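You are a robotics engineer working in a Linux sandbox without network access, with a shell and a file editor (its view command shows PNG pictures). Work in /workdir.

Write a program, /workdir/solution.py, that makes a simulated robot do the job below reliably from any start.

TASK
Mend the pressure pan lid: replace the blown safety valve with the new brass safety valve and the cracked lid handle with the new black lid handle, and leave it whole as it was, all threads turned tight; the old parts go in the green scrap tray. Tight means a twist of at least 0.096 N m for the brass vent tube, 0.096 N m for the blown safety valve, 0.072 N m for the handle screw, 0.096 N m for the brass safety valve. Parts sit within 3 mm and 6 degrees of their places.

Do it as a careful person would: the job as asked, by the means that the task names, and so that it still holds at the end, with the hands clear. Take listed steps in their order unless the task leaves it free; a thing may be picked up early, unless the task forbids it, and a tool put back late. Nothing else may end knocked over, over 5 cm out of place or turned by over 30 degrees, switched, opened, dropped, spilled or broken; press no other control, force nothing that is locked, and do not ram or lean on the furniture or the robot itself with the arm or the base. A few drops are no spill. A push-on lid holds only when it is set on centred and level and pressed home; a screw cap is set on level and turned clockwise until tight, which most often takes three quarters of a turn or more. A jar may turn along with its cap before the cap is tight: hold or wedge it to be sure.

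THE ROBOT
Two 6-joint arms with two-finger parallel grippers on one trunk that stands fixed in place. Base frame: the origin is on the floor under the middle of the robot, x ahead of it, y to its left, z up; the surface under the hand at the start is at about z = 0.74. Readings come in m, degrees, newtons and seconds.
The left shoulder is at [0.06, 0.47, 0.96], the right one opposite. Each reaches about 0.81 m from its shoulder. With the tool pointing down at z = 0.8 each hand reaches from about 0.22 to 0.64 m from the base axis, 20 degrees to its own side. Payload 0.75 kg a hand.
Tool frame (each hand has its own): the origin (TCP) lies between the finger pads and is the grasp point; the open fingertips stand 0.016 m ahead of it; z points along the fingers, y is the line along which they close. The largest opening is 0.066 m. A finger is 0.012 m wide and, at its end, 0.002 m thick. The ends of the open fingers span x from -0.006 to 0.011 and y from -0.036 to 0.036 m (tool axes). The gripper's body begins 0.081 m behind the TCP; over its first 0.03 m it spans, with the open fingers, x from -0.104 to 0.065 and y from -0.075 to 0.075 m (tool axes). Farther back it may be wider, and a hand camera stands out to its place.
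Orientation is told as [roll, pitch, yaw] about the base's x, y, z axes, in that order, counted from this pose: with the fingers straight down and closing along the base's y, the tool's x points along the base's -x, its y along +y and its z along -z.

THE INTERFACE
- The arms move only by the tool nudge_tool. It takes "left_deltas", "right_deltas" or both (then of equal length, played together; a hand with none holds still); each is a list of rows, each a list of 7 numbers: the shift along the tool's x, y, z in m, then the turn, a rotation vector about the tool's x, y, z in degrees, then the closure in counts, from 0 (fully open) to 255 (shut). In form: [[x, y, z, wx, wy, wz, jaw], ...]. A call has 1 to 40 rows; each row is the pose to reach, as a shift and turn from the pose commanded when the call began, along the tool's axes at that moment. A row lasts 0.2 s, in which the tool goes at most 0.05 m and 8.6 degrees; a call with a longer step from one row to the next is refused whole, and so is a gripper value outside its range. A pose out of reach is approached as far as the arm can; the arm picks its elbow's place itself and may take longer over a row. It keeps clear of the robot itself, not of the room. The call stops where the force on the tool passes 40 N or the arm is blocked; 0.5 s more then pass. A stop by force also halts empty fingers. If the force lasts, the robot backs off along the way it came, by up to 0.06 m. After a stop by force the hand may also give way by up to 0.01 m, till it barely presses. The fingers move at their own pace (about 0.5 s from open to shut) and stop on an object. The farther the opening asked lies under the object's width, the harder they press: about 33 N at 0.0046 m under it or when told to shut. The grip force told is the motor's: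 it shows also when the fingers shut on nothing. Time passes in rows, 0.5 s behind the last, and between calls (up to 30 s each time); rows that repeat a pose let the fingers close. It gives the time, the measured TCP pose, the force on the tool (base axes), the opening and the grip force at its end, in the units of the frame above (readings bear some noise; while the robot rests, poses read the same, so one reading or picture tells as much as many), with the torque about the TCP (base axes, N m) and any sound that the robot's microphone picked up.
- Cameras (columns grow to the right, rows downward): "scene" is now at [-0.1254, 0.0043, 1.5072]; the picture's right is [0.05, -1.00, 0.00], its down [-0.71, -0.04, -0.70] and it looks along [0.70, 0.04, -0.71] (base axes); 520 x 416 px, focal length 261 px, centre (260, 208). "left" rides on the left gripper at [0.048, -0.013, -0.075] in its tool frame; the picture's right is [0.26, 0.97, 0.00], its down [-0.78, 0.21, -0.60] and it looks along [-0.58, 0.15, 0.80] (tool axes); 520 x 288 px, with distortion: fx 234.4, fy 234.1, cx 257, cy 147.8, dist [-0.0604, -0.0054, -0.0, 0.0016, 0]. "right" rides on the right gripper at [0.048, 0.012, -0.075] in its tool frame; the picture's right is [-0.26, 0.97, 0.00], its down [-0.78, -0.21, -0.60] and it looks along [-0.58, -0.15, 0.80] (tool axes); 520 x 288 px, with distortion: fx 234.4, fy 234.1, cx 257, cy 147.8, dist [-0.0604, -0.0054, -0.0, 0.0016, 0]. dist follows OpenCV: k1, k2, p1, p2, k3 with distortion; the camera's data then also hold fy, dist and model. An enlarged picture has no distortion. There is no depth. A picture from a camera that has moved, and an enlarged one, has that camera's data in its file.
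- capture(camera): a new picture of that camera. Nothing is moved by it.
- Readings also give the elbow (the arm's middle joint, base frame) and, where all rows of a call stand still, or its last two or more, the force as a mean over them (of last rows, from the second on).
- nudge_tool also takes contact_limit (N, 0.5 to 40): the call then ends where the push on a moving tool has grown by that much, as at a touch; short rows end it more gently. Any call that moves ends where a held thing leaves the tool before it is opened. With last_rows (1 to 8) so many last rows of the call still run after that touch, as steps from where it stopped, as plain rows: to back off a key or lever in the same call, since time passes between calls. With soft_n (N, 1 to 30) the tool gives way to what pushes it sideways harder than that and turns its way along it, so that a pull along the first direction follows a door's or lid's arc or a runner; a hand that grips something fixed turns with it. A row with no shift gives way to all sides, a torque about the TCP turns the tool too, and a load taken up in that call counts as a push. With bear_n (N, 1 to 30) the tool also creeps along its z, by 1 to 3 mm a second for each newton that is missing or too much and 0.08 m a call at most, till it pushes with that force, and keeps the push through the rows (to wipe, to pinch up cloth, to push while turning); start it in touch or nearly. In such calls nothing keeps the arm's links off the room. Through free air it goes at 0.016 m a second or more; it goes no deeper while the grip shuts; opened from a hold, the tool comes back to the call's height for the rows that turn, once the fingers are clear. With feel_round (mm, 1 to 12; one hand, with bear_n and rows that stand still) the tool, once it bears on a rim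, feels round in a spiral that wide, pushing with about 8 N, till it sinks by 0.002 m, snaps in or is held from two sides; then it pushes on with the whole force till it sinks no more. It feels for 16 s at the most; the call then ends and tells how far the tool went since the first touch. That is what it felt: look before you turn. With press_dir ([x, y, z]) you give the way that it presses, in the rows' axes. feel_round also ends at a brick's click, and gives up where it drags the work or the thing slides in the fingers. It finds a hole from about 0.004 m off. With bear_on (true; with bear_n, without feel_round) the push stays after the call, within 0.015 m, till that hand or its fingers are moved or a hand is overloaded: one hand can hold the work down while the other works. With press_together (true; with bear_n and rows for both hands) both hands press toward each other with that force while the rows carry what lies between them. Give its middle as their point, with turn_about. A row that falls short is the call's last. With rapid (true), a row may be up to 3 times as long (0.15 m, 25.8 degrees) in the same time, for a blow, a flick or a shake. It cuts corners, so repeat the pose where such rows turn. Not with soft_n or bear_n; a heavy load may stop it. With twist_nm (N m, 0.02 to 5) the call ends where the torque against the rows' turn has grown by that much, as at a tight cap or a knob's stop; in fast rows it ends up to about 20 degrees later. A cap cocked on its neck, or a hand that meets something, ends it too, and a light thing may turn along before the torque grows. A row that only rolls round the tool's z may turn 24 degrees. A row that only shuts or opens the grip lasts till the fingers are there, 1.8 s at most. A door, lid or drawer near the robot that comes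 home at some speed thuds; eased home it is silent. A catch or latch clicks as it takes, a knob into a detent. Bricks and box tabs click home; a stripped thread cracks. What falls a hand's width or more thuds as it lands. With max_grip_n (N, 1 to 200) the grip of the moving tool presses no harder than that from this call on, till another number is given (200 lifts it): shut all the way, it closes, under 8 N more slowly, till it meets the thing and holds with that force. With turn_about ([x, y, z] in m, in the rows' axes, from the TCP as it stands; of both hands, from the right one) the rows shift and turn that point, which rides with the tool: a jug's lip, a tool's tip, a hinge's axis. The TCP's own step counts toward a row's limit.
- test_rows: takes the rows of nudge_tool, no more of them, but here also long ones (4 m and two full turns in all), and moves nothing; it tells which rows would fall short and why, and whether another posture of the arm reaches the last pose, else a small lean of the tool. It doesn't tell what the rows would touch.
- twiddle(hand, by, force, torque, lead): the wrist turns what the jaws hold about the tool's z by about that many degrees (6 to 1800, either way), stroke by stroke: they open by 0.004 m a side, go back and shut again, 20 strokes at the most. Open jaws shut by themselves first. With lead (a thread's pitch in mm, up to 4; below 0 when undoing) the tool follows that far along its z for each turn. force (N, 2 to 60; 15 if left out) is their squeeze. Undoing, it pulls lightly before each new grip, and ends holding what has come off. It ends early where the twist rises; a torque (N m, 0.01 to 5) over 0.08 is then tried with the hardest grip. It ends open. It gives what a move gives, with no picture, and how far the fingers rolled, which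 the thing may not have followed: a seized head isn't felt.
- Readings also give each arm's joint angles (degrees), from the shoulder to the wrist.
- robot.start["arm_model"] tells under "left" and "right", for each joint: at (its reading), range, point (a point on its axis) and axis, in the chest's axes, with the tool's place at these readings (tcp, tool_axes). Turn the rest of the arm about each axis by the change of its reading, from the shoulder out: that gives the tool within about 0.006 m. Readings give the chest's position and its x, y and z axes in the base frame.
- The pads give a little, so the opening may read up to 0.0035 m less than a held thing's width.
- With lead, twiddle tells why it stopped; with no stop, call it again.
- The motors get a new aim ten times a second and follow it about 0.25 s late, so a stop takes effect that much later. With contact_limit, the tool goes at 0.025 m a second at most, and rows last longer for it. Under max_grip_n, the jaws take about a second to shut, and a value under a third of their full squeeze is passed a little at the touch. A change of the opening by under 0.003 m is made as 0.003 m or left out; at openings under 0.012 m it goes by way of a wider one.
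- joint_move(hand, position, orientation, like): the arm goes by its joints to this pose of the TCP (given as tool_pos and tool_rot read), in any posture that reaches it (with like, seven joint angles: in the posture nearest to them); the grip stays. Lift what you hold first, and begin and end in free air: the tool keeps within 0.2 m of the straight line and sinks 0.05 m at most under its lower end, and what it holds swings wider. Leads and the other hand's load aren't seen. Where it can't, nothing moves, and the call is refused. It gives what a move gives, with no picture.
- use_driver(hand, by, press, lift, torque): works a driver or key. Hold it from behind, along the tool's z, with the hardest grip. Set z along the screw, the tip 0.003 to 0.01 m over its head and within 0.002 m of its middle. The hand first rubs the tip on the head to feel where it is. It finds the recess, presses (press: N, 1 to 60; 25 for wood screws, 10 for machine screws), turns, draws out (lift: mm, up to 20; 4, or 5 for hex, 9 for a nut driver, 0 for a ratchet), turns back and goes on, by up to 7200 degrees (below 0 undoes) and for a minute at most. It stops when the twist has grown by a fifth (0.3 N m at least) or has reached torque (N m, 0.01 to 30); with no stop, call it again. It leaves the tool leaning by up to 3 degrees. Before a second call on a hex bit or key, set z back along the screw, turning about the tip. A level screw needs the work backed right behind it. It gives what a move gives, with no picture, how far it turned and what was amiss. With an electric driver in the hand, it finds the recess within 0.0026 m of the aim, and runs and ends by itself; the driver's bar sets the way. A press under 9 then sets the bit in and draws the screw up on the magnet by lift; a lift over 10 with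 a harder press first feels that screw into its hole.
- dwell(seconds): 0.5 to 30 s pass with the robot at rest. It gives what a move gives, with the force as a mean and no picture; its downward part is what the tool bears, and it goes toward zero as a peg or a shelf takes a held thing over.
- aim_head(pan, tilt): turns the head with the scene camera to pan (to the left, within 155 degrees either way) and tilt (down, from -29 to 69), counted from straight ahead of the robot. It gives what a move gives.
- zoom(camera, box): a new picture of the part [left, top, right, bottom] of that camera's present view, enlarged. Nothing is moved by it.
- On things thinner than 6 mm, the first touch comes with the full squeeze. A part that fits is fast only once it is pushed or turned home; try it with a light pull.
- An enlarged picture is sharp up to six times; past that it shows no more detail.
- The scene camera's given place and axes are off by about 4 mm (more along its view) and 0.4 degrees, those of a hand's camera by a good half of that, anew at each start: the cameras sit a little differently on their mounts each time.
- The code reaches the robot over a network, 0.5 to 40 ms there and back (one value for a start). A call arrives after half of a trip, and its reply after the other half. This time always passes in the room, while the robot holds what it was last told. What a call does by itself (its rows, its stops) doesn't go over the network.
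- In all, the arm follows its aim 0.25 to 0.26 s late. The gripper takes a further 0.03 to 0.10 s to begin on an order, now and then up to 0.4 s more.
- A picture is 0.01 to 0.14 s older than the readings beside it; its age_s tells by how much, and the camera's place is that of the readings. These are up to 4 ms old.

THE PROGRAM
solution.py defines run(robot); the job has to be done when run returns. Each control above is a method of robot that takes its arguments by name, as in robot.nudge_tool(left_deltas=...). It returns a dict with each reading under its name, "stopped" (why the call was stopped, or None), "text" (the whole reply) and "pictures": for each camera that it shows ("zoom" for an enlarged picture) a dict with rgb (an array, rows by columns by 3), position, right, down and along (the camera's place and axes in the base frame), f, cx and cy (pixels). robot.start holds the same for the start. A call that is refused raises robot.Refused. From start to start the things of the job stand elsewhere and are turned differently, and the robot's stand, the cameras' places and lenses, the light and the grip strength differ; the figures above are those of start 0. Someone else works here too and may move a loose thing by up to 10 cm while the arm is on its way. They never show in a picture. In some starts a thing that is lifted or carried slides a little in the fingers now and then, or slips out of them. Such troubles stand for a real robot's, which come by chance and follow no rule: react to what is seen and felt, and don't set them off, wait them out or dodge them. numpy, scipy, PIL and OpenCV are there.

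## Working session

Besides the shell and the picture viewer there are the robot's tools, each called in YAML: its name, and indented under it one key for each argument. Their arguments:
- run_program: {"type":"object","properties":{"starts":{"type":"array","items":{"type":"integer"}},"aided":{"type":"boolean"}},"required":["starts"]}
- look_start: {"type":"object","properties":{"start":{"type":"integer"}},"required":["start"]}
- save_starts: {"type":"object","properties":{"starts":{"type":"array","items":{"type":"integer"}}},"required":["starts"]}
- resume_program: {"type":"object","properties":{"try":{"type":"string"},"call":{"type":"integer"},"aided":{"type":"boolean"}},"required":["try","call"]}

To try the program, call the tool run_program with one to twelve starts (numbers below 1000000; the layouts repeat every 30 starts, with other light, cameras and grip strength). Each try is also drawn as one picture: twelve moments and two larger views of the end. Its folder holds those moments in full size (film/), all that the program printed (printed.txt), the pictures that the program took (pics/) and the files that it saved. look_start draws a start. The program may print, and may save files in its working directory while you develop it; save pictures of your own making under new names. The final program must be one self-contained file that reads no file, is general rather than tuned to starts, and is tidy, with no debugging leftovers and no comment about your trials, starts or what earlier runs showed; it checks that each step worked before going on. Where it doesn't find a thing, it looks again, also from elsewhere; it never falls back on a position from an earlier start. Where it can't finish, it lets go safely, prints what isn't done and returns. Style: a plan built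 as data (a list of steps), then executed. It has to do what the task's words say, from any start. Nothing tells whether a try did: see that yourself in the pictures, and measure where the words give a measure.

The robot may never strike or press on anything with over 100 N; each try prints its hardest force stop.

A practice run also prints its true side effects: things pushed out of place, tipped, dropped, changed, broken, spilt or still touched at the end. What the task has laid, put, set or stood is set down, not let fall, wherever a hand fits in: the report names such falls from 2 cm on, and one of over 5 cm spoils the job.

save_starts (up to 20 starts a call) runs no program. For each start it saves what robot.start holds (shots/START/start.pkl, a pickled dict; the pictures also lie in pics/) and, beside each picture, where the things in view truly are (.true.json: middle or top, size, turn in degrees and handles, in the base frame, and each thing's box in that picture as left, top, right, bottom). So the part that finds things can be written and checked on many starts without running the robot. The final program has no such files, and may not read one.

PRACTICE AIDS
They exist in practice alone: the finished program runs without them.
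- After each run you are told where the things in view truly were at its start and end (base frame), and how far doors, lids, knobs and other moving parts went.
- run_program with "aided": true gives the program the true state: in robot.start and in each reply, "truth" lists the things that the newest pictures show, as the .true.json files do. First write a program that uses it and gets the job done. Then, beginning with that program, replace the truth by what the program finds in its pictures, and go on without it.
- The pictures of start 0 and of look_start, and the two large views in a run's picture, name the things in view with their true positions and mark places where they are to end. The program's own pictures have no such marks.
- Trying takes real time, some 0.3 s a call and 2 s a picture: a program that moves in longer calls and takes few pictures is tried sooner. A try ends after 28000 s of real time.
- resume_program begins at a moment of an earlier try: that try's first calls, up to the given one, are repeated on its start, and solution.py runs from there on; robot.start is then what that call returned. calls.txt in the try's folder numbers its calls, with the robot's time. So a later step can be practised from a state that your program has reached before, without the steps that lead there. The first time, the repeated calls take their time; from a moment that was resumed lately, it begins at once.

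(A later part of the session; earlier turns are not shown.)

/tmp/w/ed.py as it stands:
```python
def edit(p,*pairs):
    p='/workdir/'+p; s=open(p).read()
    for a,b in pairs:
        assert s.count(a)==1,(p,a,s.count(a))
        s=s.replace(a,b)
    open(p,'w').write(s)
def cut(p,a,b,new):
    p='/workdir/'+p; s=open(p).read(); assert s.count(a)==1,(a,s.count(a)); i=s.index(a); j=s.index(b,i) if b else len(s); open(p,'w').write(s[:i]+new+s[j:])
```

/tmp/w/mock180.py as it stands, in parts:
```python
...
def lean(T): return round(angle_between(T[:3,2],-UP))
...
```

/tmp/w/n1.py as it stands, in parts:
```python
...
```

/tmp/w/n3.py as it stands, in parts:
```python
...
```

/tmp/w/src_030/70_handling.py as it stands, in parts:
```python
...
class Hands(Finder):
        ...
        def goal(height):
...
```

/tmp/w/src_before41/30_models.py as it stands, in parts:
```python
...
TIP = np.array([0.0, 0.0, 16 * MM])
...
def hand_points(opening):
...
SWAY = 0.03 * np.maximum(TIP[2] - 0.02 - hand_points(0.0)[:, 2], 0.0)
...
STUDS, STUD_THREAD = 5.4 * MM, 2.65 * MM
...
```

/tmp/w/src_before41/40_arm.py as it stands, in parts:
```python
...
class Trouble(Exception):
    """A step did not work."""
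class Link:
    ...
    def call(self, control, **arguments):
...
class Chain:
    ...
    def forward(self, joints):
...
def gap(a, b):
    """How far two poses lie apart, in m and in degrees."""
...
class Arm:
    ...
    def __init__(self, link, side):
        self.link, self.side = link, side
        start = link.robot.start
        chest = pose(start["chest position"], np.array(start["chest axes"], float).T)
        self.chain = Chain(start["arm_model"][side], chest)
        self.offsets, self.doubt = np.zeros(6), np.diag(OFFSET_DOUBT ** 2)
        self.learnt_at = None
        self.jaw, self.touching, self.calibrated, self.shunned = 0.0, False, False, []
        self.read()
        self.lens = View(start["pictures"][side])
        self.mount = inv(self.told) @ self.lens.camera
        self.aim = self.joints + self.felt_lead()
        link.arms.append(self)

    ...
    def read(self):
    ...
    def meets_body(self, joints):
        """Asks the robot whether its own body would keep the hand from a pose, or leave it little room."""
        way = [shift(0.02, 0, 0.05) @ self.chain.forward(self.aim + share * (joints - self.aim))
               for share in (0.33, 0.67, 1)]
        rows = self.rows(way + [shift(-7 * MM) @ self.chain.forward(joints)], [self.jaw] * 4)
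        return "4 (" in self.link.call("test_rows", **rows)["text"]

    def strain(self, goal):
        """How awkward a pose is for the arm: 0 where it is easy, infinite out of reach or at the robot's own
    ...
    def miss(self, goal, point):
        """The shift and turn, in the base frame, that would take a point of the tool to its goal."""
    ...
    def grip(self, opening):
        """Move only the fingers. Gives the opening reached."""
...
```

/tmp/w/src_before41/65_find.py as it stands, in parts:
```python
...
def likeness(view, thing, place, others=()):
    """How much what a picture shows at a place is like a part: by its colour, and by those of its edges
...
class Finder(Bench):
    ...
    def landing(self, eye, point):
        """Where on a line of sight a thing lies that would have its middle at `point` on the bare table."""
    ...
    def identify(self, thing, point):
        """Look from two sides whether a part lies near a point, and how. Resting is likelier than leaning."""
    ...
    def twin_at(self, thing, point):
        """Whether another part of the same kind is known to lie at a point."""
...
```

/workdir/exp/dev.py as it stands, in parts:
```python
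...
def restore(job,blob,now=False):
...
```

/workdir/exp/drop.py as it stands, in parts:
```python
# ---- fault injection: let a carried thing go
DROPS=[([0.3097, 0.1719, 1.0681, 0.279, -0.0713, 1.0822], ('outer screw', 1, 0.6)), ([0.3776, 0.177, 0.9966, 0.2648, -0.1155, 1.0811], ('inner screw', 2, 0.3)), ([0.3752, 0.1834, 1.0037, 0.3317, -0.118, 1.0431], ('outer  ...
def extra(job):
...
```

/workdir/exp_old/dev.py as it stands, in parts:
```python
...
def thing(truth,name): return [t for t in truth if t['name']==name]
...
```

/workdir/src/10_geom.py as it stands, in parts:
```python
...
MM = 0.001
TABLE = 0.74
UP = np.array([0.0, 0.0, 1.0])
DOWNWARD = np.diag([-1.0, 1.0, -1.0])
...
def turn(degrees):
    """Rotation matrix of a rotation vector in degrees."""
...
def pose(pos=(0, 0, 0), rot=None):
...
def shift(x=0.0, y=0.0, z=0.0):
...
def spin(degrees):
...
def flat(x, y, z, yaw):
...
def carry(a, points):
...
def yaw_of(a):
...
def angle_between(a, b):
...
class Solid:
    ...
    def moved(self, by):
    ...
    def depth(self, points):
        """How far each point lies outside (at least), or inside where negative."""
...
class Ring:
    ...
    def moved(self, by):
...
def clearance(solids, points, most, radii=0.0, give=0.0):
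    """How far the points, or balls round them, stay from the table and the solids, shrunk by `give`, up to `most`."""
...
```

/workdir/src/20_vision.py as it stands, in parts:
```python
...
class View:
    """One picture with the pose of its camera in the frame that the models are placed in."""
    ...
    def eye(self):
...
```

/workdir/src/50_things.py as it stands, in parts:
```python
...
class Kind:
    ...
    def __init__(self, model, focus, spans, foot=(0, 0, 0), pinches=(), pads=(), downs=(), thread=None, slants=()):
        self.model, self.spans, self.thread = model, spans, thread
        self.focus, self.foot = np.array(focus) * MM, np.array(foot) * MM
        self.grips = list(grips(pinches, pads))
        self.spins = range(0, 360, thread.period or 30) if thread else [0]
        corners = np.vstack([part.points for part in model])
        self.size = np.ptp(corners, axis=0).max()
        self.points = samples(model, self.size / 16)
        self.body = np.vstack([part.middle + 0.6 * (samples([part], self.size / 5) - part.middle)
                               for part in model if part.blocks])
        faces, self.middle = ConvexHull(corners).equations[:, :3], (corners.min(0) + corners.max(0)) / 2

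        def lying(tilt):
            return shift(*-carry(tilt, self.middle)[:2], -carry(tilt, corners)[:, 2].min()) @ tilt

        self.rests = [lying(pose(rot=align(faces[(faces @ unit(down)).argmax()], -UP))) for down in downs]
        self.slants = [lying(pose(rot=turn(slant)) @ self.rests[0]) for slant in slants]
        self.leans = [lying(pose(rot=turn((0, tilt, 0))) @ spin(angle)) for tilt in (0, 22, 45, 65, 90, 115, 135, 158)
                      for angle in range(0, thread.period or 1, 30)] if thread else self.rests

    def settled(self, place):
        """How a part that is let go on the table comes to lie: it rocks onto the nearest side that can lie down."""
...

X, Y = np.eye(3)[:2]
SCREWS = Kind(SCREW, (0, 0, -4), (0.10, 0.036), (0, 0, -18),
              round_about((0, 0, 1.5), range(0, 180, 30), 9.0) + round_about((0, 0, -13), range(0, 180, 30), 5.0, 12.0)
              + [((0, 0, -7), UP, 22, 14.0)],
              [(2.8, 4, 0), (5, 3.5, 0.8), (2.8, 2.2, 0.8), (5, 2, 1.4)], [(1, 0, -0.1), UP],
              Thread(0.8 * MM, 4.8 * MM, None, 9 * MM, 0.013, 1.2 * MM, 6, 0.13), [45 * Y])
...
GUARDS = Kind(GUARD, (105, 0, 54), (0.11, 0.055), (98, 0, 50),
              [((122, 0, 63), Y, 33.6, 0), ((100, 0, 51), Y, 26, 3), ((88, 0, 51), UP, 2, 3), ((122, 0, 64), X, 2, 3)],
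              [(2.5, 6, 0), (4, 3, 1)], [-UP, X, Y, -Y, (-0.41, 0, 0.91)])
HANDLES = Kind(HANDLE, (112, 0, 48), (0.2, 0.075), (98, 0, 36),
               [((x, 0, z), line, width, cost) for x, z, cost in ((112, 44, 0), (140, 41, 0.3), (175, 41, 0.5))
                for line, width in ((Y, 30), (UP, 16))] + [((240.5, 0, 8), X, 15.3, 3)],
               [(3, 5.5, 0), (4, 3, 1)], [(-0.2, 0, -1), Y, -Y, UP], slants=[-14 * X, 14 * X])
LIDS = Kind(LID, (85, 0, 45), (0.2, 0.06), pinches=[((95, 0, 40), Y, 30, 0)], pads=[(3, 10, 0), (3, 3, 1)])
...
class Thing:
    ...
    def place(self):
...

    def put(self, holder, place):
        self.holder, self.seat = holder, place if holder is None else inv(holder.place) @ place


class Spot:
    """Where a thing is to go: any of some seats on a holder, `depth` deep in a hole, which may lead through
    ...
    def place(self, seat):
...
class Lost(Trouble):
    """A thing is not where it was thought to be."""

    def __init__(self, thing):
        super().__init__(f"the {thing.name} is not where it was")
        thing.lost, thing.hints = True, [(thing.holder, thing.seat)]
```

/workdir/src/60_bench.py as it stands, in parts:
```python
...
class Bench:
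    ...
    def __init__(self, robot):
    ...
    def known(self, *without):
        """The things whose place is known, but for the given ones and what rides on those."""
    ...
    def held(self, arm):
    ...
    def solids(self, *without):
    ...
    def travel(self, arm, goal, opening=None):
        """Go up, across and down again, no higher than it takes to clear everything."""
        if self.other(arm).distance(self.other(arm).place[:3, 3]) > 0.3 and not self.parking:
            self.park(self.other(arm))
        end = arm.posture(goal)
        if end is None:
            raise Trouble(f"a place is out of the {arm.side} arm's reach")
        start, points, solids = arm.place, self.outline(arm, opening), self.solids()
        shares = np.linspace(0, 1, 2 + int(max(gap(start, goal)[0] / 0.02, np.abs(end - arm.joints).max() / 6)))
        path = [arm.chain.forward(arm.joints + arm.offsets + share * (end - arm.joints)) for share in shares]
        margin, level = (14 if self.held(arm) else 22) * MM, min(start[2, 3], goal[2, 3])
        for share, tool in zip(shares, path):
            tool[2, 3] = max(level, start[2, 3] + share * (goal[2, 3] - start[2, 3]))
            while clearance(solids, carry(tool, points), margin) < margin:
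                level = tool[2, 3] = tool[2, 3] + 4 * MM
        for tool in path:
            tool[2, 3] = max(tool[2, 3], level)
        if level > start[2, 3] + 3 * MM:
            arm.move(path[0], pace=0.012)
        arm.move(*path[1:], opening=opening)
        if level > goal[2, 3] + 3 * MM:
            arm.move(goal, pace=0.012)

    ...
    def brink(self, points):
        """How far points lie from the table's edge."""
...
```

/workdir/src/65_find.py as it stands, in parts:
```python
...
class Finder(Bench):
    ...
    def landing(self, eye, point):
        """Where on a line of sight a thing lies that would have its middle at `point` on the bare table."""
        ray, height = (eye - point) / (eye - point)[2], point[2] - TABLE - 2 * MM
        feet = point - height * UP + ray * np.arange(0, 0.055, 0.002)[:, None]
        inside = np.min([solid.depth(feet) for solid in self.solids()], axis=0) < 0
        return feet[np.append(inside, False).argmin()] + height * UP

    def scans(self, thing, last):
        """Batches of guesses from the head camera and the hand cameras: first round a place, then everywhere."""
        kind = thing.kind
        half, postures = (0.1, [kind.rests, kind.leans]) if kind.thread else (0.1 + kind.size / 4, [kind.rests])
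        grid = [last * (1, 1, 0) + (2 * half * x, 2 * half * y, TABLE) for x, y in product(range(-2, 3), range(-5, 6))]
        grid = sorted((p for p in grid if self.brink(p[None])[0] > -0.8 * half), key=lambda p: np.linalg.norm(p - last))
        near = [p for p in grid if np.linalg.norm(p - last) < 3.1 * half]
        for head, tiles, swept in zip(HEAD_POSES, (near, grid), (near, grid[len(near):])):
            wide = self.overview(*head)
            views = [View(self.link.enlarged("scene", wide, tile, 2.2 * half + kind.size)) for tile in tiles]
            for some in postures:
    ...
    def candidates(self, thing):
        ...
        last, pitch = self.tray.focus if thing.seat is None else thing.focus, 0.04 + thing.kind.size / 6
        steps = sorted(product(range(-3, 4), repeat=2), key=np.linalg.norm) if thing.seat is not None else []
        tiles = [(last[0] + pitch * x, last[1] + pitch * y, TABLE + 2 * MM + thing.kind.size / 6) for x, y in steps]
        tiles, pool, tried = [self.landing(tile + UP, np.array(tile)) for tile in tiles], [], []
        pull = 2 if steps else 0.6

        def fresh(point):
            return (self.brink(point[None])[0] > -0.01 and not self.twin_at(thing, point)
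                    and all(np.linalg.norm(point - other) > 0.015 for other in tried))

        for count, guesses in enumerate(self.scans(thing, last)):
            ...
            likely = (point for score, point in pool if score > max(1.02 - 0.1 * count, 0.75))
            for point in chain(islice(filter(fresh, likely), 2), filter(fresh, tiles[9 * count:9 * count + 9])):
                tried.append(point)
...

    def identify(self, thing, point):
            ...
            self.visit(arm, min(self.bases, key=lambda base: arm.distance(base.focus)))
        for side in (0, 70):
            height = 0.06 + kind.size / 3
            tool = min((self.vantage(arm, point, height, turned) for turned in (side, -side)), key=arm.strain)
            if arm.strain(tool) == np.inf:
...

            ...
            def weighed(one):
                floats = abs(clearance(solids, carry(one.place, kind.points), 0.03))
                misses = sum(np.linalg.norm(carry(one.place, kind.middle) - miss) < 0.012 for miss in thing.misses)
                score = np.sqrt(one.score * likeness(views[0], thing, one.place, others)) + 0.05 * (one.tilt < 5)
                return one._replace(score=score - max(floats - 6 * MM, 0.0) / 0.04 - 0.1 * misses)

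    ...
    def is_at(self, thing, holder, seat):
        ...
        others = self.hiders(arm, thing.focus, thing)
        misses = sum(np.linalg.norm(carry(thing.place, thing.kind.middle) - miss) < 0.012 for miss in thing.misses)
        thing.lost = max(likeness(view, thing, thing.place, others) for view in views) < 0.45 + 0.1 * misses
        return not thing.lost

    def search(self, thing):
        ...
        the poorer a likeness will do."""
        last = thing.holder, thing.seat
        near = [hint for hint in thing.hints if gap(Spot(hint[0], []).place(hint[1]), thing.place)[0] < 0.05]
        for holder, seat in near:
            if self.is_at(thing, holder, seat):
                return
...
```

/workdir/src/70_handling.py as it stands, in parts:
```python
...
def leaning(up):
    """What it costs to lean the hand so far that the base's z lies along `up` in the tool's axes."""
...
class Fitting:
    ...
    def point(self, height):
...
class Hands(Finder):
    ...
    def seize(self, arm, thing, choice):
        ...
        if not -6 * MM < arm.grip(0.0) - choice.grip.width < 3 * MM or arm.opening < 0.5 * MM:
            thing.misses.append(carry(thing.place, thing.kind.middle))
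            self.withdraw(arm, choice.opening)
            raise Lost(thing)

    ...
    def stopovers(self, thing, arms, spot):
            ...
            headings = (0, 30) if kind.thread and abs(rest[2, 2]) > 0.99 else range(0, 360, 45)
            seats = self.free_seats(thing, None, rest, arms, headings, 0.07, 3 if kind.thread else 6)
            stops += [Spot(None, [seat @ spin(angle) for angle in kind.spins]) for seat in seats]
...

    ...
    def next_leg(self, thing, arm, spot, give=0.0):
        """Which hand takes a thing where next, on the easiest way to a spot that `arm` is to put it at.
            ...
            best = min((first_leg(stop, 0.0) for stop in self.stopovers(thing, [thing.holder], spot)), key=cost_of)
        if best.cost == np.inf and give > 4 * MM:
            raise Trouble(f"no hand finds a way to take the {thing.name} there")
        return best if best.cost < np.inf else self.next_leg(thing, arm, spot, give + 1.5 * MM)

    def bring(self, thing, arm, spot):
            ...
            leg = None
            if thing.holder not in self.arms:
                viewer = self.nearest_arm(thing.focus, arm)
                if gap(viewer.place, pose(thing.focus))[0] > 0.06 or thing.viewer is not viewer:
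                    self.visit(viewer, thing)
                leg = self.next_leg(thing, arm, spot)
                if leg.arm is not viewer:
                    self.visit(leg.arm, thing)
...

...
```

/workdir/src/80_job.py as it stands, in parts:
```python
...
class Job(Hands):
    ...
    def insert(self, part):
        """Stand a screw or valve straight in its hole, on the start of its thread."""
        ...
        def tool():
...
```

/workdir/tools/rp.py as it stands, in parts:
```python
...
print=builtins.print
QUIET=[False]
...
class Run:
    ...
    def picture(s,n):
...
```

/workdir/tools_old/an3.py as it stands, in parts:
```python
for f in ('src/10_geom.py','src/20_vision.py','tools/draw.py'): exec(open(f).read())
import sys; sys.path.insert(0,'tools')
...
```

```bash
cd /workdir; cat > /tmp/w/e1.py <<'E'
exec(open('/tmp/w/ed.py').read())
edit('src/50_things.py',
("""        self.leans = [lying(pose(rot=turn((0, tilt, 0))) @ spin(angle)) for tilt in (0, 22, 45, 65, 90, 115, 135, 158)
                      for angle in range(0, thread.period or 1, 30)] if thread else self.rests
""","""        if thread:
            self.leans = [lying(pose(rot=turn((0, tilt, 0))) @ spin(angle)) for angle in range(0, thread.period or 1, 30)
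                          for tilt in (0, 22, 45, 65, 90, 115, 135, 158)]
        else:
            tilts = [0 * X, 22 * X, -22 * X] + [side * Y * min(22, 2 / self.size) for side in (-1, 1)]
            self.leans = [lying(pose(rot=turn(tilt)) @ rest) for rest in self.rests for tilt in tilts]
"""),
("""X, Y = np.eye(3)[:2]
SCREWS""","""SCREWS"""),
("""[(2.5, 6, 0), (4, 3, 1)], [-UP, X, Y, -Y, (-0.41, 0, 0.91)])""","""[(2.5, 6, 0), (4, 3, 1)], [-UP, X, Y, -Y, (-0.41, 0, 0.91)], slants=[40 * Y, 40 * X, -40 * X])"""),
("""[(-0.2, 0, -1), Y, -Y, UP], slants""","""[(-0.2, 0, -1), Y, -Y, (0.05, 0, 1)], slants"""),
("""    def put(self, holder, place):
""","""    def discredit(self, place):
        \"\"\"How much less a place is to be believed for the grips that have failed at places like it.\"\"\"
        return sum(0.12 if angle_between(place[:3, 2], miss[:3, 2]) < 25 else 0.05 for miss in self.misses
                   if np.linalg.norm(carry(place - miss, self.kind.middle)) < 0.012)

    def put(self, holder, place):
"""),
("""    def __init__(self, thing):
        super().__init__(f"the {thing.name} is not where it was")
""","""    def __init__(self, thing, text="is not where it was"):
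        super().__init__(f"the {thing.name} {text}")
"""))
edit('src/10_geom.py',("UP = np.array([0.0, 0.0, 1.0])","X, Y, UP = np.eye(3)"))
edit('src/70_handling.py',
("""            thing.misses.append(carry(thing.place, thing.kind.middle))
""","""            thing.misses.append(thing.place)
"""),
("""        if best.cost == np.inf and give > 4 * MM:
            raise Trouble(f"no hand finds a way to take the {thing.name} there")
        return best if best.cost < np.inf else self.next_leg(thing, arm, spot, give + 1.5 * MM)
""","""        if best.cost < np.inf:
            return best
        if thing.holder in self.arms:
            raise Trouble(f"there is no place for the {thing.name} as it is held")
        if give < 4 * MM:
            return self.next_leg(thing, arm, spot, give + 1.5 * MM)
        thing.misses.append(thing.place)
        raise Lost(thing, "lies where no hand gets it from")
"""))
edit('src/60_bench.py',
("""        margin, level = (14 if self.held(arm) else 22) * MM, min(start[2, 3], goal[2, 3])
""","""        astray = any(thing.lost for thing in self.things.values())
        margin, level = (14 if self.held(arm) else 45 if astray else 22) * MM, min(start[2, 3], goal[2, 3])
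"""))
edit('src/40_arm.py',
("""        self.jaw, self.touching, self.calibrated, self.shunned = 0.0, False, False, []
""","""        self.jaw, self.touching, self.calibrated, self.shunned, self.asked = 0.0, False, False, [], {}
"""),
("""        way = [shift(0.02, 0, 0.05) @ self.chain.forward(self.aim + share * (joints - self.aim))
               for share in (0.33, 0.67, 1)]
        rows = self.rows(way + [shift(-7 * MM) @ self.chain.forward(joints)], [self.jaw] * 4)
        return "4 (" in self.link.call("test_rows", **rows)["text"]
""","""        key = tuple(np.round(joints / (2, 3, 3, 10, 8, 20)))
        if key not in self.asked:
            way = [shift(0.02, 0, 0.05) @ self.chain.forward(self.aim + share * (joints - self.aim))
                   for share in (0.33, 0.67, 1)]
            rows = self.rows(way + [shift(-7 * MM) @ self.chain.forward(joints)], [self.jaw] * 4)
            self.asked[key] = "4 (" in self.link.call("test_rows", **rows)["text"]
        return self.asked[key]
"""))
edit('src/65_find.py',
("""        \"\"\"Where on a line of sight a thing lies that would have its middle at `point` on the bare table.\"\"\"
        ray, height = (eye - point) / (eye - point)[2], point[2] - TABLE - 2 * MM
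        feet = point - height * UP + ray * np.arange(0, 0.055, 0.002)[:, None]
        inside = np.min([solid.depth(feet) for solid in self.solids()], axis=0) < 0
        return feet[np.append(inside, False).argmin()] + height * UP
""","""        \"\"\"Where on a line of sight a thing lies that would have its middle at `point` on the bare table.\"\"\"
        ray, height = (eye - point) / (eye - point)[2], point[2] - TABLE - 2 * MM
        feet = point - height * UP + ray * np.arange(0.056, -MM, -2 * MM)[:, None]
        inside = np.min([solid.depth(feet) for solid in self.solids()], axis=0) < 0
        return feet[np.append(inside[1:], True).argmax()] + height * UP

    def perches(self, point, reach):
        \"\"\"Points over a point of the bare table, one for each height that a thing may lie at near it.\"\"\"
        spots = point + reach * np.array(list(product((-1, -0.5, 0, 0.5, 1), (-1, -0.5, 0, 0.5, 1), [0])))
        rises, found = np.array([self.landing(spot + UP, spot)[2] - point[2] for spot in spots]), []
        while len(rises) > 3:
            alike = max(np.abs(rises - rises[:, None]) < 9 * MM, key=sum)
            found += [point + np.median(rises[alike]) * UP] * (alike.sum() > 2)
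            rises = rises[~alike]
        return found
"""),
("""        tiles = [(last[0] + pitch * x, last[1] + pitch * y, TABLE + 2 * MM + thing.kind.size / 6) for x, y in steps]
        tiles, pool, tried = [self.landing(tile + UP, np.array(tile)) for tile in tiles], [], []
        pull = 2 if steps else 0.6

        def fresh(point):
            return (self.brink(point[None])[0] > -0.01 and not self.twin_at(thing, point)
                    and all(np.linalg.norm(point - other) > 0.015 for other in tried))
""","""        first = last * (1, 1, 0) + (TABLE + min(4 * MM + thing.kind.size / 8, 0.018)) * UP
        tiles = (perch for x, y in steps for perch in self.perches(first + pitch * (x * X + y * Y), pitch / 2))
        pool, tried, pull = [], [], 2 if steps else 0.6

        def fresh(point):
            return (self.brink(point[None])[0] > -0.01 - thing.kind.size / 8 and not self.twin_at(thing, point)
                    and all(np.linalg.norm(point - other) > 0.015 for other in tried))
"""),
("""filter(fresh, tiles[9 * count:9 * count + 9])):""","""islice(filter(fresh, tiles), 10)):"""),
("""        for side in (0, 70):
            height = 0.06 + kind.size / 3
            tool""","""        top = max([point[2]] + [perch[2] for perch in self.perches(point * (1, 1, 0) + (TABLE + 0.01) * UP, 0.04)])
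        for side in (0, 70):
            height = max(0.06 + kind.size / 3, top + 0.05 - point[2])
            tool"""),
("""                misses = sum(np.linalg.norm(carry(one.place, kind.middle) - miss) < 0.012 for miss in thing.misses)
""",""),
("""max(floats - 6 * MM, 0.0) / 0.04 - 0.1 * misses)""","""max(floats - 6 * MM, 0.0) / 0.04 - thing.discredit(one.place))"""),
("""        misses = sum(np.linalg.norm(carry(thing.place, thing.kind.middle) - miss) < 0.012 for miss in thing.misses)
        thing.lost = max(likeness(view, thing, thing.place, others) for view in views) < 0.45 + 0.1 * misses
""","""        needed = 0.45 + 2 * thing.discredit(thing.place)
        thing.lost = max(likeness(view, thing, thing.place, others) for view in views) < needed
"""),
("""        last = thing.holder, thing.seat
        near = [hint for hint in thing.hints if gap(Spot(hint[0], []).place(hint[1]), thing.place)[0] < 0.05]
""","""        last = thing.holder, thing.seat
        near = [(holder, seat) for holder, seat in thing.hints
                if np.linalg.norm(carry(Spot(holder, []).place(seat) - thing.place, thing.kind.middle)[:2]) < 0.06]
"""))
E
python3 /tmp/w/e1.py; python3 tools/lint.py; python3 /tmp/w/n3.py 040_start73 t2618 guard; grep -n "misses" src/*.py tools/*.py exp/*.py | cut -c1-150
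```

```text
undefined set()
2496 lines; longest 121
src/50_things.py:116:        self.viewer, self.stray, self.face, self.hints, self.misses = None, None, None, [], []
src/50_things.py:138:        return sum(0.12 if angle_between(place[:3, 2], miss[:3, 2]) < 25 else 0.05 for miss in self.misses
src/70_handling.py:154:            thing.misses.append(thing.place)
src/70_handling.py:420:        thing.misses.append(thing.place)Traceback (most recent call last):
  File "/tmp/w/n3.py", line 7, in <module>
    t0=time.time(); leg=job.next_leg(t,arm,spot); c=leg.choice
                        ~~~~~~~~~~~~^^^^^^^^^^^^
  File "/workdir/src/70_handling.py", line 419, in next_leg
    return self.next_leg(thing, arm, spot, give + 1.5 * MM)
           ~~~~~~~~~~~~~^^^^^^^^^^^^^^^^^^^^^^^^^^^^^^^^^^^
  File "/workdir/src/70_handling.py", line 419, in next_leg
    return self.next_leg(thing, arm, spot, give + 1.5 * MM)
           ~~~~~~~~~~~~~^^^^^^^^^^^^^^^^^^^^^^^^^^^^^^^^^^^
  File "/workdir/src/70_handling.py", line 419, in next_leg
    return self.next_leg(thing, arm, spot, give + 1.5 * MM)
           ~~~~~~~~~~~~~^^^^^^^^^^^^^^^^^^^^^^^^^^^^^^^^^^^
  File "/workdir/src/70_handling.py", line 421, in next_leg
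    raise Lost(thing, "lies where no hand gets it from")
rp.Lost: the guard lies where no hand gets it from
```

```bash
cd /workdir; cat > /tmp/w/e2.py <<'E'
exec(open('/tmp/w/ed.py').read())
edit('src/50_things.py',
("""    def __init__(self, thing, text="is not where it was"):
        super().__init__(f"the {thing.name} {text}")
""","""    def __init__(self, thing):
        super().__init__(f"the {thing.name} is not where it was")
"""),
("""            self.leans = [lying(pose(rot=turn((0, tilt, 0))) @ spin(angle)) for angle in range(0, thread.period or 1, 30)
                          for tilt in (0, 22, 45, 65, 90, 115, 135, 158)]
""","""            self.leans = [lying(pose(rot=turn(tilt * Y)) @ spin(angle)) for tilt in (0, 22, 45, 65, 90, 115, 135, 158)
                          for angle in range(0, thread.period or 1, 30)]
"""))
edit('src/70_handling.py',
("""        if thing.holder in self.arms:
            raise Trouble(f"there is no place for the {thing.name} as it is held")
        if give < 4 * MM:
            return self.next_leg(thing, arm, spot, give + 1.5 * MM)
        thing.misses.append(thing.place)
        raise Lost(thing, "lies where no hand gets it from")
""","""        if thing.holder not in self.arms:
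            if give < 4 * MM:
                return self.next_leg(thing, arm, spot, give + 1.5 * MM)
            thing.lost, thing.hints, thing.misses = True, [], thing.misses + [thing.place]
        raise Trouble(f"no hand finds a way to take the {thing.name} there")
"""))
edit('src/65_find.py',("0.45 + 2 * thing.discredit","0.45 + thing.discredit"))
E
python3 /tmp/w/e2.py; python3 /tmp/w/n1.py 040_start73 t2618 guard | awk 'NR==1 || $0 !~ /first inf onward inf/' | head -70; python3 - <<'E'
import sys; sys.path.insert(0,'/workdir/tools')
from rp import *
for k in (GUARDS,HANDLES):
    for r in k.rests+k.slants: print(r[2,:3].round(2), 'settles', k.settled(shift(0.4,0,TABLE)@r)[2,:3].round(2))
E
```

```text
place [519.4 523.6 759.5] up [-0.  -0.4 -0.9] low 3.4257267536931257 holder repair tray
None [650. 225. 690.] up [0. 0. 1.] first inf onward 0.5
None [435. 240. 690.] up [0. 0. 1.] first inf onward 0.4
None [464. 296. 690.] up [0. 0. 1.] first inf onward 0.4
None [550. 325. 690.] up [0. 0. 1.] first inf onward 1.1
None [550. 125. 690.] up [0. 0. 1.] first inf onward 0.8
None [210. 255. 690.] up [0. 0. 1.] first inf onward 0.5
None [606. 154. 690.] up [0. 0. 1.] first inf onward 0.5
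None [621. 296. 690.] up [0. 0. 1.] first inf onward 0.9
None [479. 154. 690.] up [0. 0. 1.] first inf onward 1.2
None [295. 340. 690.] up [0. 0. 1.] first inf onward 0.5
None [410. 255. 690.] up [0. 0. 1.] first inf onward 0.5
None [295. 155. 690.] up [0. 0. 1.] first inf onward 0.5
None [590. 255. 690.] up [0. 0. 1.] first inf onward 0.5
None [239. 326. 690.] up [0. 0. 1.] first inf onward 0.4
None [239. 169. 690.] up [0. 0. 1.] first inf onward 0.6
None [396. 326. 690.] up [0. 0. 1.] first inf onward 0.5
None [381. 184. 690.] up [0. 0. 1.] first inf onward 0.4
None [480. 180. 690.] up [0. 0. 1.] first inf onward 3.0
None [490. 155. 690.] up [0. 0. 1.] first inf onward 0.6
None [580. 265. 690.] up [0. 0. 1.] first inf onward 6.0
None [580.  65. 690.] up [0. 0. 1.] first inf onward 6.3
None [680. 165. 690.] up [0. 0. 1.] first inf onward 3.4
None [285. 270. 690.] up [0. 0. 1.] first inf onward 0.4
None [485. 270. 690.] up [0. 0. 1.] first inf onward 0.5
None [404. 326. 690.] up [0. 0. 1.] first inf onward 0.4
None [490. 355. 690.] up [0. 0. 1.] first inf onward 0.5
None [651.  94. 690.] up [0. 0. 1.] first inf onward 2.9
None [509. 236. 690.] up [0. 0. 1.] first inf onward 3.0
None [651. 236. 690.] up [0. 0. 1.] first inf onward 4.6
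None [561. 326. 690.] up [0. 0. 1.] first inf onward 0.6
None [509.  94. 690.] up [0. 0. 1.] first inf onward 12.7
None [665. 570. 690.] up [0. 0. 1.] first inf onward 0.5
None [531. 184. 690.] up [0. 0. 1.] first inf onward 0.5
None [360. 270. 690.] up [0. 0. 1.] first inf onward 0.4
None [465. 570. 690.] up [0. 0. 1.] first inf onward 0.3
None [419. 184. 690.] up [0. 0. 1.] first inf onward 0.5
None [370. 170. 690.] up [0. 0. 1.] first inf onward 0.5
None [355. 370. 690.] up [0. 0. 1.] first inf onward 0.5
None [314. 341. 690.] up [0. 0. 1.] first inf onward 0.4
None [ 400. -145.  690.] up [0. 0. 1.] first inf onward 5.6
None [ 329. -131.  690.] up [0. 0. 1.] first inf onward 15.6
None [580. 190. 690.] up [0. 0. 1.] first inf onward 12.2
None [471. 341. 690.] up [0. 0. 1.] first inf onward 0.6
None [299. 199. 690.] up [0. 0. 1.] first inf onward 0.5
None [344.  11. 690.] up [0. 0. 1.] first inf onward 6.5
None [486.  11. 690.] up [0. 0. 1.] first inf onward 8.8
None [456. 199. 690.] up [0. 0. 1.] first inf onward 0.5
None [ 486. -131.  690.] up [0. 0. 1.] first inf onward 6.0
None [453. 307. 781.] up [ 0.5 -0.5  0.8] first inf onward 4.8
None [419. 240. 781.] up [0.6 0.  0.8] first inf onward 4.3
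None [651. 240. 781.] up [-0.6  0.   0.8] first inf onward 1.9
None [550. 109. 781.] up [0.  0.6 0.8] first inf onward 1.9
None [617. 143. 781.] up [-0.5  0.5  0.8] first inf onward 2.0
None [550. 341. 781.] up [-0.  -0.6  0.8] first inf onward 5.1
None [194. 255. 781.] up [0.6 0.  0.8] first inf onward 1.8
None [632. 307. 781.] up [-0.5 -0.5  0.8] first inf onward 1.9
None [468. 143. 781.] up [0.5 0.5 0.8] first inf onward 4.7
None [426. 255. 781.] up [-0.6  0.   0.8] first inf onward 3.8
None [295. 139. 781.] up [0.  0.6 0.8] first inf onward 3.7
None [228. 337. 781.] up [ 0.5 -0.5  0.8] first inf onward 2.2
None [228. 158. 781.] up [0.5 0.5 0.8] first inf onward 1.8
None [310. 371. 781.] up [-0.  -0.6  0.8] first inf onward 2.2
None [392. 173. 781.] up [-0.5  0.5  0.8] first inf onward 5.3
None [392. 337. 781.] up [-0.5 -0.5  0.8] first inf onward 1.8
None [696. 180. 781.] up [-0.6  0.   0.8] first inf onward 1.9
None [269. 270. 781.] up [0.6 0.  0.8] first inf onward 1.8
None [580.  49. 781.] up [0.  0.6 0.8] first inf onward 3.3
None [490. 139. 781.] up [0.  0.6 0.8] first inf onward 1.9
None [393. 337. 781.] up [ 0.5 -0.5  0.8] first inf onward 2.2
[0. 0. 1.] settles [0. 0. 1.]
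[-1.  0.  0.] settles [-1.  0.  0.]
[ 0. -1.  0.] settles [ 0. -1.  0.]
[0. 1. 0.] settles [0. 1. 0.]
[ 0.4  0.  -0.9] settles [ 0.4  0.  -0.9]
[-0.6  0.   0.8] settles [-0.  0.  1.]
[0.  0.6 0.8] settles [0. 0. 1.]
[ 0.  -0.6  0.8] settles [ 0. -0.  1.]
[0.2 0.  1. ] settles [0.2 0.  1. ]
[ 0. -1. -0.] settles [ 0. -1. -0.]
[ 0.  1. -0.] settles [ 0.  1. -0.]
[-0.  0. -1.] settles [-0.  0. -1.]
[ 0.2 -0.2  0.9] settles [0.2 0.  1. ]
[0.2 0.2 0.9] settles [ 0.2 -0.   1. ]
```

```bash
cd /workdir; python3 /tmp/w/n1.py 040_start73 t2618 guard > /tmp/w/o1.txt; grep -v 'first inf' /tmp/w/o1.txt | head -30; echo; grep -c . /tmp/w/o1.txt; cat > /tmp/w/n5.py <<'E'
import sys; sys.path.insert(0,'/workdir/tools')
from rp import *
R=Run('040_start73'); job=R.job; restore(job,R.D['states']['t2618'],True); QUIET[0]=True
t=job.things['guard']; arm=job.left
rows=[]
for g in t.kind.grips:
    T=t.place@g.tool; l=leaning(T[2,:3])
    if l<20:
        pts=carry(T,hand_points(g.width+6*MM))
        cs={o.name:clearance([p.moved(o.place) for p in o.kind.model if p.blocks],pts,0.02,SWAY)*1e3 for o in job.known() if o.holder not in job.arms}
        k=min(cs,key=cs.get); rows.append((-round(cs[k],1),k,round(float(l+g.cost),1),g.width,(carry(g.tool,TIP)*1e3).round(1),g.tool[:3,2].round(2),round(arm.strain(T),1)))
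for r in sorted(rows,key=lambda r:r[0])[:24]: print(r)
E
python3 /tmp/w/n5.py
```

```text
place [519.4 523.6 759.5] up [-0.  -0.4 -0.9] low 3.4257267536931257 holder repair tray
None [666. 225. 755.] up [-0.4  0.  -0.9] first 0.4 onward inf
None [194. 255. 755.] up [ 0.4 -0.  -0.9] first 0.3 onward inf
None [453. 307. 755.] up [ 0.3 -0.3 -0.9] first 0.7 onward inf
None [419. 240. 755.] up [ 0.4 -0.  -0.9] first 0.6 onward inf
None [535. 124. 755.] up [ 0.   0.4 -0.9] first 0.4 onward inf
None [535. 341. 755.] up [-0.  -0.4 -0.9] first 0.6 onward inf
None [617. 143. 755.] up [-0.3  0.3 -0.9] first 0.2 onward inf
None [295. 139. 755.] up [ 0.   0.4 -0.9] first 0.4 onward inf
None [295. 356. 755.] up [-0.  -0.4 -0.9] first 0.4 onward inf
None [632. 307. 755.] up [-0.3 -0.3 -0.9] first 0.6 onward inf
None [468. 143. 755.] up [ 0.3  0.3 -0.9] first 1.1 onward inf
None [411. 255. 755.] up [-0.4  0.  -0.9] first 0.4 onward inf
None [606. 255. 755.] up [-0.4  0.  -0.9] first 0.2 onward inf
None [228. 158. 755.] up [ 0.3  0.3 -0.9] first 0.4 onward inf
None [228. 337. 755.] up [ 0.3 -0.3 -0.9] first 0.3 onward inf
None [392. 173. 755.] up [-0.3  0.3 -0.9] first 0.3 onward inf
None [392. 337. 755.] up [-0.3 -0.3 -0.9] first 0.4 onward inf
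None [580.  64. 755.] up [ 0.   0.4 -0.9] first 3.3 onward inf
None [464. 180. 755.] up [ 0.4 -0.  -0.9] first 3.3 onward inf
None [580. 281. 755.] up [-0.  -0.4 -0.9] first 6.3 onward inf
None [486. 270. 755.] up [-0.4  0.  -0.9] first 0.2 onward inf
None [696. 165. 755.] up [-0.4  0.  -0.9] first 1.7 onward inf
None [269. 270. 755.] up [ 0.4 -0.  -0.9] first 0.2 onward inf
None [460. 371. 755.] up [-0.  -0.4 -0.9] first 0.2 onward inf
None [498. 247. 755.] up [ 0.3 -0.3 -0.9] first 4.0 onward inf
None [662.  83. 755.] up [-0.3  0.3 -0.9] first 1.5 onward inf
None [393. 337. 755.] up [ 0.3 -0.3 -0.9] first 0.2 onward inf
None [449. 570. 755.] up [ 0.4 -0.  -0.9] first 0.2 onward inf
None [662. 247. 755.] up [-0.3 -0.3 -0.9] first 10.0 onward inf

385
(np.float64(-3.7), 'guard', 1.6, 0.033600000000000005, array([125.6,   0. ,  66.5]), array([-0.1,  0. ,  1. ]), 0.2)
(np.float64(-3.4), 'guard', 1.2, 0.033600000000000005, array([125.1,   0. ,  66.9]), array([-0.3,  0. ,  1. ]), 0.2)
(np.float64(-3.4), 'guard', 1.0, 0.033600000000000005, array([124.5,   0. ,  67.3]), array([-0.4,  0. ,  0.9]), 0.1)
(np.float64(-3.4), 'guard', 1.1, 0.033600000000000005, array([124. ,   0. ,  67.6]), array([-0.5,  0. ,  0.9]), 0.1)
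(np.float64(-3.4), 'guard', 1.4, 0.033600000000000005, array([123.3,   0. ,  67.8]), array([-0.6,  0. ,  0.8]), 0.1)
(np.float64(-3.4), 'guard', 5.7, 0.026000000000000002, array([95.2,  0. , 49.7]), array([-0.8,  0. ,  0.6]), 0.2)
(np.float64(-3.4), 'guard', 4.9, 0.026000000000000002, array([95.1,  0. , 50.3]), array([-0.7,  0. ,  0.7]), 0.2)
(np.float64(-3.4), 'guard', 4.4, 0.026000000000000002, array([95. ,  0. , 50.9]), array([-0.6,  0. ,  0.8]), 0.2)
(np.float64(-3.4), 'guard', 3.1, 0.026000000000000002, array([94.8,  0. , 54.9]), array([-0.5,  0. ,  0.9]), 0.2)
(np.float64(-3.4), 'guard', 4.1, 0.026000000000000002, array([95. ,  0. , 51.6]), array([-0.5,  0. ,  0.9]), 0.2)
(np.float64(-3.4), 'guard', 3.0, 0.026000000000000002, array([95.4,  0. , 55.6]), array([-0.4,  0. ,  0.9]), 0.1)
(np.float64(-3.4), 'guard', 4.0, 0.026000000000000002, array([95.2,  0. , 52.2]), array([-0.4,  0. ,  0.9]), 0.1)
(np.float64(-3.4), 'repair tray', 3.2, 0.026000000000000002, array([96. ,  0. , 56.1]), array([-0.3,  0. ,  1. ]), 0.1)
(np.float64(-3.4), 'guard', 8.5, 0.026000000000000002, array([104.8,   0. ,  52.2]), array([ 0.4, -0. ,  0.9]), 0.3)
(np.float64(-3.3), 'guard', 2.2, 0.033600000000000005, array([126.,   0.,  66.]), array([ 0., -0.,  1.]), 0.2)
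(np.float64(-3.2), 'repair tray', 1.9, 0.033600000000000005, array([122.7,   0. ,  67.9]), array([-0.7,  0. ,  0.7]), 0.1)
(np.float64(-3.2), 'repair tray', 3.2, 0.026000000000000002, array([100.9,   0. ,  57.4]), array([-0.3,  0. ,  1. ]), 0.2)
(np.float64(-3.0), 'repair tray', 2.2, 0.033600000000000005, array([118.,   0.,  66.]), array([ 0., -0.,  1.]), 0.1)
(np.float64(-3.0), 'guard', 4.2, 0.026000000000000002, array([95.4,  0. , 52.9]), array([-0.3,  0. ,  1. ]), 0.1)
(np.float64(-3.0), 'repair tray', 3.6, 0.026000000000000002, array([96.7,  0. , 56.6]), array([-0.1,  0. ,  1. ]), 0.1)
(np.float64(-3.0), 'guard', 7.2, 0.026000000000000002, array([104.6,   0. ,  52.9]), array([ 0.3, -0. ,  1. ]), 0.3)
(np.float64(-2.9), 'repair tray', 4.9, 0.033600000000000005, array([117.7,   0. ,  60.5]), array([-0.9,  0. ,  0.4]), 0.3)
(np.float64(-2.9), 'guard', 3.6, 0.033600000000000005, array([117.4,   0. ,  61. ]), array([-0.9,  0. ,  0.5]), 0.3)
(np.float64(-2.9), 'guard', 2.7, 0.033600000000000005, array([117.2,   0. ,  61.7]), array([-0.8,  0. ,  0.6]), 0.2)
```

```bash
cd /workdir; cat > /tmp/w/e3.py <<'E'
exec(open('/tmp/w/ed.py').read())
edit('src/50_things.py',
("""[(2.5, 6, 0), (4, 3, 1)], [-UP, X, Y, -Y, (-0.41, 0, 0.91)], slants=[40 * Y, 40 * X, -40 * X])""",
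"""[(2.5, 6, 0), (4, 3, 1)], [-UP, X, (-0.09, 1, 0), (-0.09, -1, 0), (-0.41, 0, 0.91)],
              slants=[40 * Y, 120 * Y, 40 * X, -40 * X])"""))
E
python3 /tmp/w/e3.py; time python3 /tmp/w/n3.py 040_start73 t2618 guard; cat > /tmp/w/n6.py <<'E'
# every rest of a thing, at some places on the table: how many legs?
import sys; sys.path.insert(0,'/workdir/tools')
from rp import *
R=Run('040_start73'); job=R.job; QUIET[0]=True; rng=np.random.default_rng(1)
name=sys.argv[1]
for i,rest in enumerate(job.things[name].kind.rests):
  for rep in range(int(sys.argv[2])):
    restore(job,R.D['states']['t2618'],True); t=job.things[name]; arm=job.left
    if name=='new handle': job.things['guard'].put(job.tray,job.tray.place@shift(0.03,0.09,-0.046)@spin(-90))
    t.put(None,flat(0.42+rng.uniform(-.05,.1),rng.uniform(0.24,0.27),TABLE,90*0+(rng.uniform(0,360) if name=='guard' else rng.choice([0,180])))@rest)
    spot=Spot(job.lid,[np.eye(4)],0.0 if name=='guard' else STUDS); out=[]; t0=time.time()
    try:
      for k in range(5):
        leg=job.next_leg(t,arm,spot); c=leg.choice; T=t.place@c.grip.tool; U=leg.spot.place(c.seat)@c.grip.tool
        out.append('%s%d/%d w%d %s'%(leg.arm.side[0],lean(T),lean(U),c.grip.width*1e3,leg.spot.place(c.seat)[2,:3].round(1)))
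        if leg.spot is spot: break
        p=leg.spot.place(c.seat); t.put(leg.spot.holder,p if leg.spot.holder else t.kind.settled(p))
    except Trouble as e: out.append('NO WAY')
    print(rest[2,:3].round(2),' | '.join(out),'cpu %.0f'%(time.time()-t0),flush=True)
E
timeout 560 python3 /tmp/w/n6.py guard 2
```

```text
leg left None total 29.0 this 10.7 leans 39 45 width 0.026000000000000002 at [550. 582. 883.] tilt 120 cpu 86.1
leg left None total 12.3 this 5.9 leans 30 20 width 0.026000000000000002 at [419. 240. 781.] tilt 40 cpu 50.8
leg left lid total 0.4 this 0.4 leans 7 7 width 0.033600000000000005 at [405. 120. 740.] tilt 0 cpu 0.1
[0. 0. 1.] l0/0 w33 [0. 0. 1.] cpu 0
[0. 0. 1.] l0/0 w33 [0. 0. 1.] cpu 0
[-1.  0.  0.] l23/27 w26 [-0.6  0.   0.8] | l7/7 w33 [0. 0. 1.] cpu 52
[-1.  0.  0.] l23/27 w26 [-0.6  0.   0.8] | l7/7 w33 [0. 0. 1.] cpu 55
[ 0.1 -1.  -0. ] l23/28 w2 [ 0.  -0.6  0.8] | l7/7 w33 [0. 0. 1.] cpu 52
[ 0.1 -1.  -0. ] l23/28 w2 [ 0.  -0.6  0.8] | l7/7 w33 [0. 0. 1.] cpu 54
[ 0.1  1.  -0. ] l3/3 w2 [ 0.1  1.  -0. ] | l23/28 w2 [0.  0.6 0.8] | l0/0 w33 [0. 0. 1.] cpu 126
[ 0.1  1.  -0. ] l23/28 w2 [0.  0.6 0.8] | l0/0 w33 [0. 0. 1.] cpu 52
Still running in the background as job /tmp/bash_jobs.1000/2c27533564ef (pid 18747).
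real	2m18.485s
user	2m30.537s
sys	0m0.586s
```

```bash
cd /workdir; sleep 45; cat /tmp/bash_jobs.1000/2c27533564ef/stdout | tail -3; sed -i 's/headings, 0.07, 3 if kind.thread else 6)/headings, 0.07, 6 if kind is HANDLES else 3)/' src/70_handling.py; cat > /tmp/w/i1.py <<'E'
# first stage of identify on recorded pictures: python3 i1.py RUN thing  truex truey truez  [first n]
import sys; sys.path.insert(0,'/workdir/tools')
from rp import *
R=Run(sys.argv[1]); job=R.job; name=sys.argv[2]; true=np.array(list(map(float,sys.argv[3:6])))*MM; lo,hi=int(sys.argv[6]),int(sys.argv[7])
ids=[l for l in R.looks if l['f']=='identify' and lo<=l['n']<=hi]
class Done(Exception): pass
for l,nx in zip(ids,ids[1:]):
    if np.linalg.norm((l['point']-true)[:2])>float(sys.argv[8])*MM: continue
    pics=[n for n in range(l['n']+1,nx['n']+1) if n in R.pics and R.pics[n]['cam']!='scene']
    sights=[s for s in R.looks if s['f']=='sight' and l['n']<s['n']<=nx['n']]
    if not pics: continue
    n=pics[1] if sights and len(pics)>1 else pics[0]
    restore(job,(sights[0]['after'] if sights else l['state']),True)
    k=n
    while 'left_tool_pos' not in R.call(k)['reply']: k-=1
    job.link.now=R.call(k)['reply']
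    for a in job.arms: a.read()
    arm=getattr(job,R.pics[n]['cam']); t=job.things[name]; t.misses=[]
    view=View(R.picture(n),arm.place@arm.mount)
    base=l['point']*(1,1,0)+(TABLE+min(4*MM+t.kind.size/8,0.018))*UP
    for p in job.perches(base,(0.04+t.kind.size/6)/2):
        job.travel=lambda *a,**k:None; job.sight=lambda *a,**k:True; arm.views=lambda *a:[view]; job.nearest_arm=lambda *a:arm; arm.learnt_at=arm.joints
        t0=time.time(); b=job.identify(t,p)
        print(n,p*1e3,'%.2f'%b.score,*((carry(b.place,t.kind.middle)*1e3,'t%d y%d'%(angle_between(b.place[:3,2],UP),yaw_of(b.place)),'err %.0f'%(np.linalg.norm(carry(b.place,t.kind.middle)-true)*1e3)) if b.score else ()),'cpu %.1f'%(time.time()-t0),flush=True)
E
timeout 500 python3 /tmp/w/i1.py 040_start67 guard 313 4 801 488 620 60
```

```text
[ 0.1 -1.  -0. ] l23/28 w2 [ 0.  -0.6  0.8] | l7/7 w33 [0. 0. 1.] cpu 54
[ 0.1  1.  -0. ] l3/3 w2 [ 0.1  1.  -0. ] | l23/28 w2 [0.  0.6 0.8] | l0/0 w33 [0. 0. 1.] cpu 126
[ 0.1  1.  -0. ] l23/28 w2 [0.  0.6 0.8] | l0/0 w33 [0. 0. 1.] cpu 52Traceback (most recent call last):
  File "/tmp/w/i1.py", line 21, in <module>
    for p in job.perches(base,(0.04+t.kind.size/6)/2):
             ~~~~~~~~~~~^^^^^^^^^^^^^^^^^^^^^^^^^^^^^
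  File "/workdir/src/65_find.py", line 119, in perches
    found += [point + np.median(rises[alike]) * UP] * (alike.sum() > 2)
             ~~~~~~~~~~~~~~~~~~~~~~~~~~~~~~~~~~~~~~~^~~~~~~~~~~~~~~~~~~
TypeError: can't multiply sequence by non-int of type 'numpy.bool'
```

```bash
cd /workdir; cat > /tmp/w/e4.py <<'E'
exec(open('/tmp/w/ed.py').read())
edit('src/65_find.py',
("""            found += [point + np.median(rises[alike]) * UP] * (alike.sum() > 2)
""","""            found += [point + np.median(rises[alike]) * UP] if alike.sum() > 2 else []
"""))
E
python3 /tmp/w/e4.py; (OMP_NUM_THREADS=1 timeout 500 python3 /tmp/w/i1.py 040_start67 guard 313 4 801 488 620 60 > /tmp/w/o67.txt 2>&1 &  OMP_NUM_THREADS=1 timeout 500 python3 /tmp/w/i1.py 040_start62 'cracked handle' 251 69 764 615 900 75 > /tmp/w/o62.txt 2>&1; wait); cat /tmp/w/o67.txt /tmp/w/o62.txt
```

```text
503 [335.2  13.4 799.8] 0.74 [325.5   5.4 787.8] t111 y147 err 18 cpu 10.4
503 [335.2  13.4 772.8] 0.00 cpu 4.2
506 [334.1   5.9 799.8] 0.82 [320.2   0.1 802.5] t0 y-116 err 8 cpu 11.1
506 [334.1   5.9 749.8] 0.00 cpu 6.6
506 [334.1   5.9 769.8] 0.00 cpu 8.4
508 [320.    2.  799.8] 0.60 [319.2   0.5 800.4] t2 y-115 err 7 cpu 17.5
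508 [320.    2.  749.8] 0.00 cpu 5.5
512 [272.4   2.  749.8] 0.00 cpu 8.2
516 [320.  -45.7 749.8] 0.00 cpu 5.4
516 [320.  -45.7 799.8] 0.00 cpu 8.3
519 [320.   49.7 777.8] 0.00 cpu 9.2
519 [320.   49.7 805.8] 0.56 [323.1  15.7 806.2] t119 y-29 err 16 cpu 8.3
522 [367.7   2.  774.8] 0.00 cpu 5.3
522 [367.7   2.  749.8] 0.54 [363.2   7.4 749.8] t147 y172 err 72 cpu 7.7
543 [352.2  38.1 777.8] 0.00 cpu 8.6
543 [352.2  38.1 805.8] 0.00 cpu 7.5
547 [334.6 -12.6 799.8] 0.78 [317.7   3.2 801.3] t1 y-111 err 5 cpu 9.8
547 [334.6 -12.6 749.8] 0.00 cpu 3.5
547 [334.6 -12.6 767.8] 0.00 cpu 7.0
638 [292.5  28.2 758. ] 0.00 cpu 10.7
649 [292.5 105.2 758. ] 0.70 [255.5  73.2 759.8] t171 y-123 err 7 cpu 8.5
723 [288.3 128.5 758. ] 0.00 cpu 10.4
836 [292.5  28.2 758. ] 0.00 cpu 9.2
847 [292.5 105.2 758. ] 0.61 [255.9  72.4 758.5] t171 y-123 err 8 cpu 12.7
```

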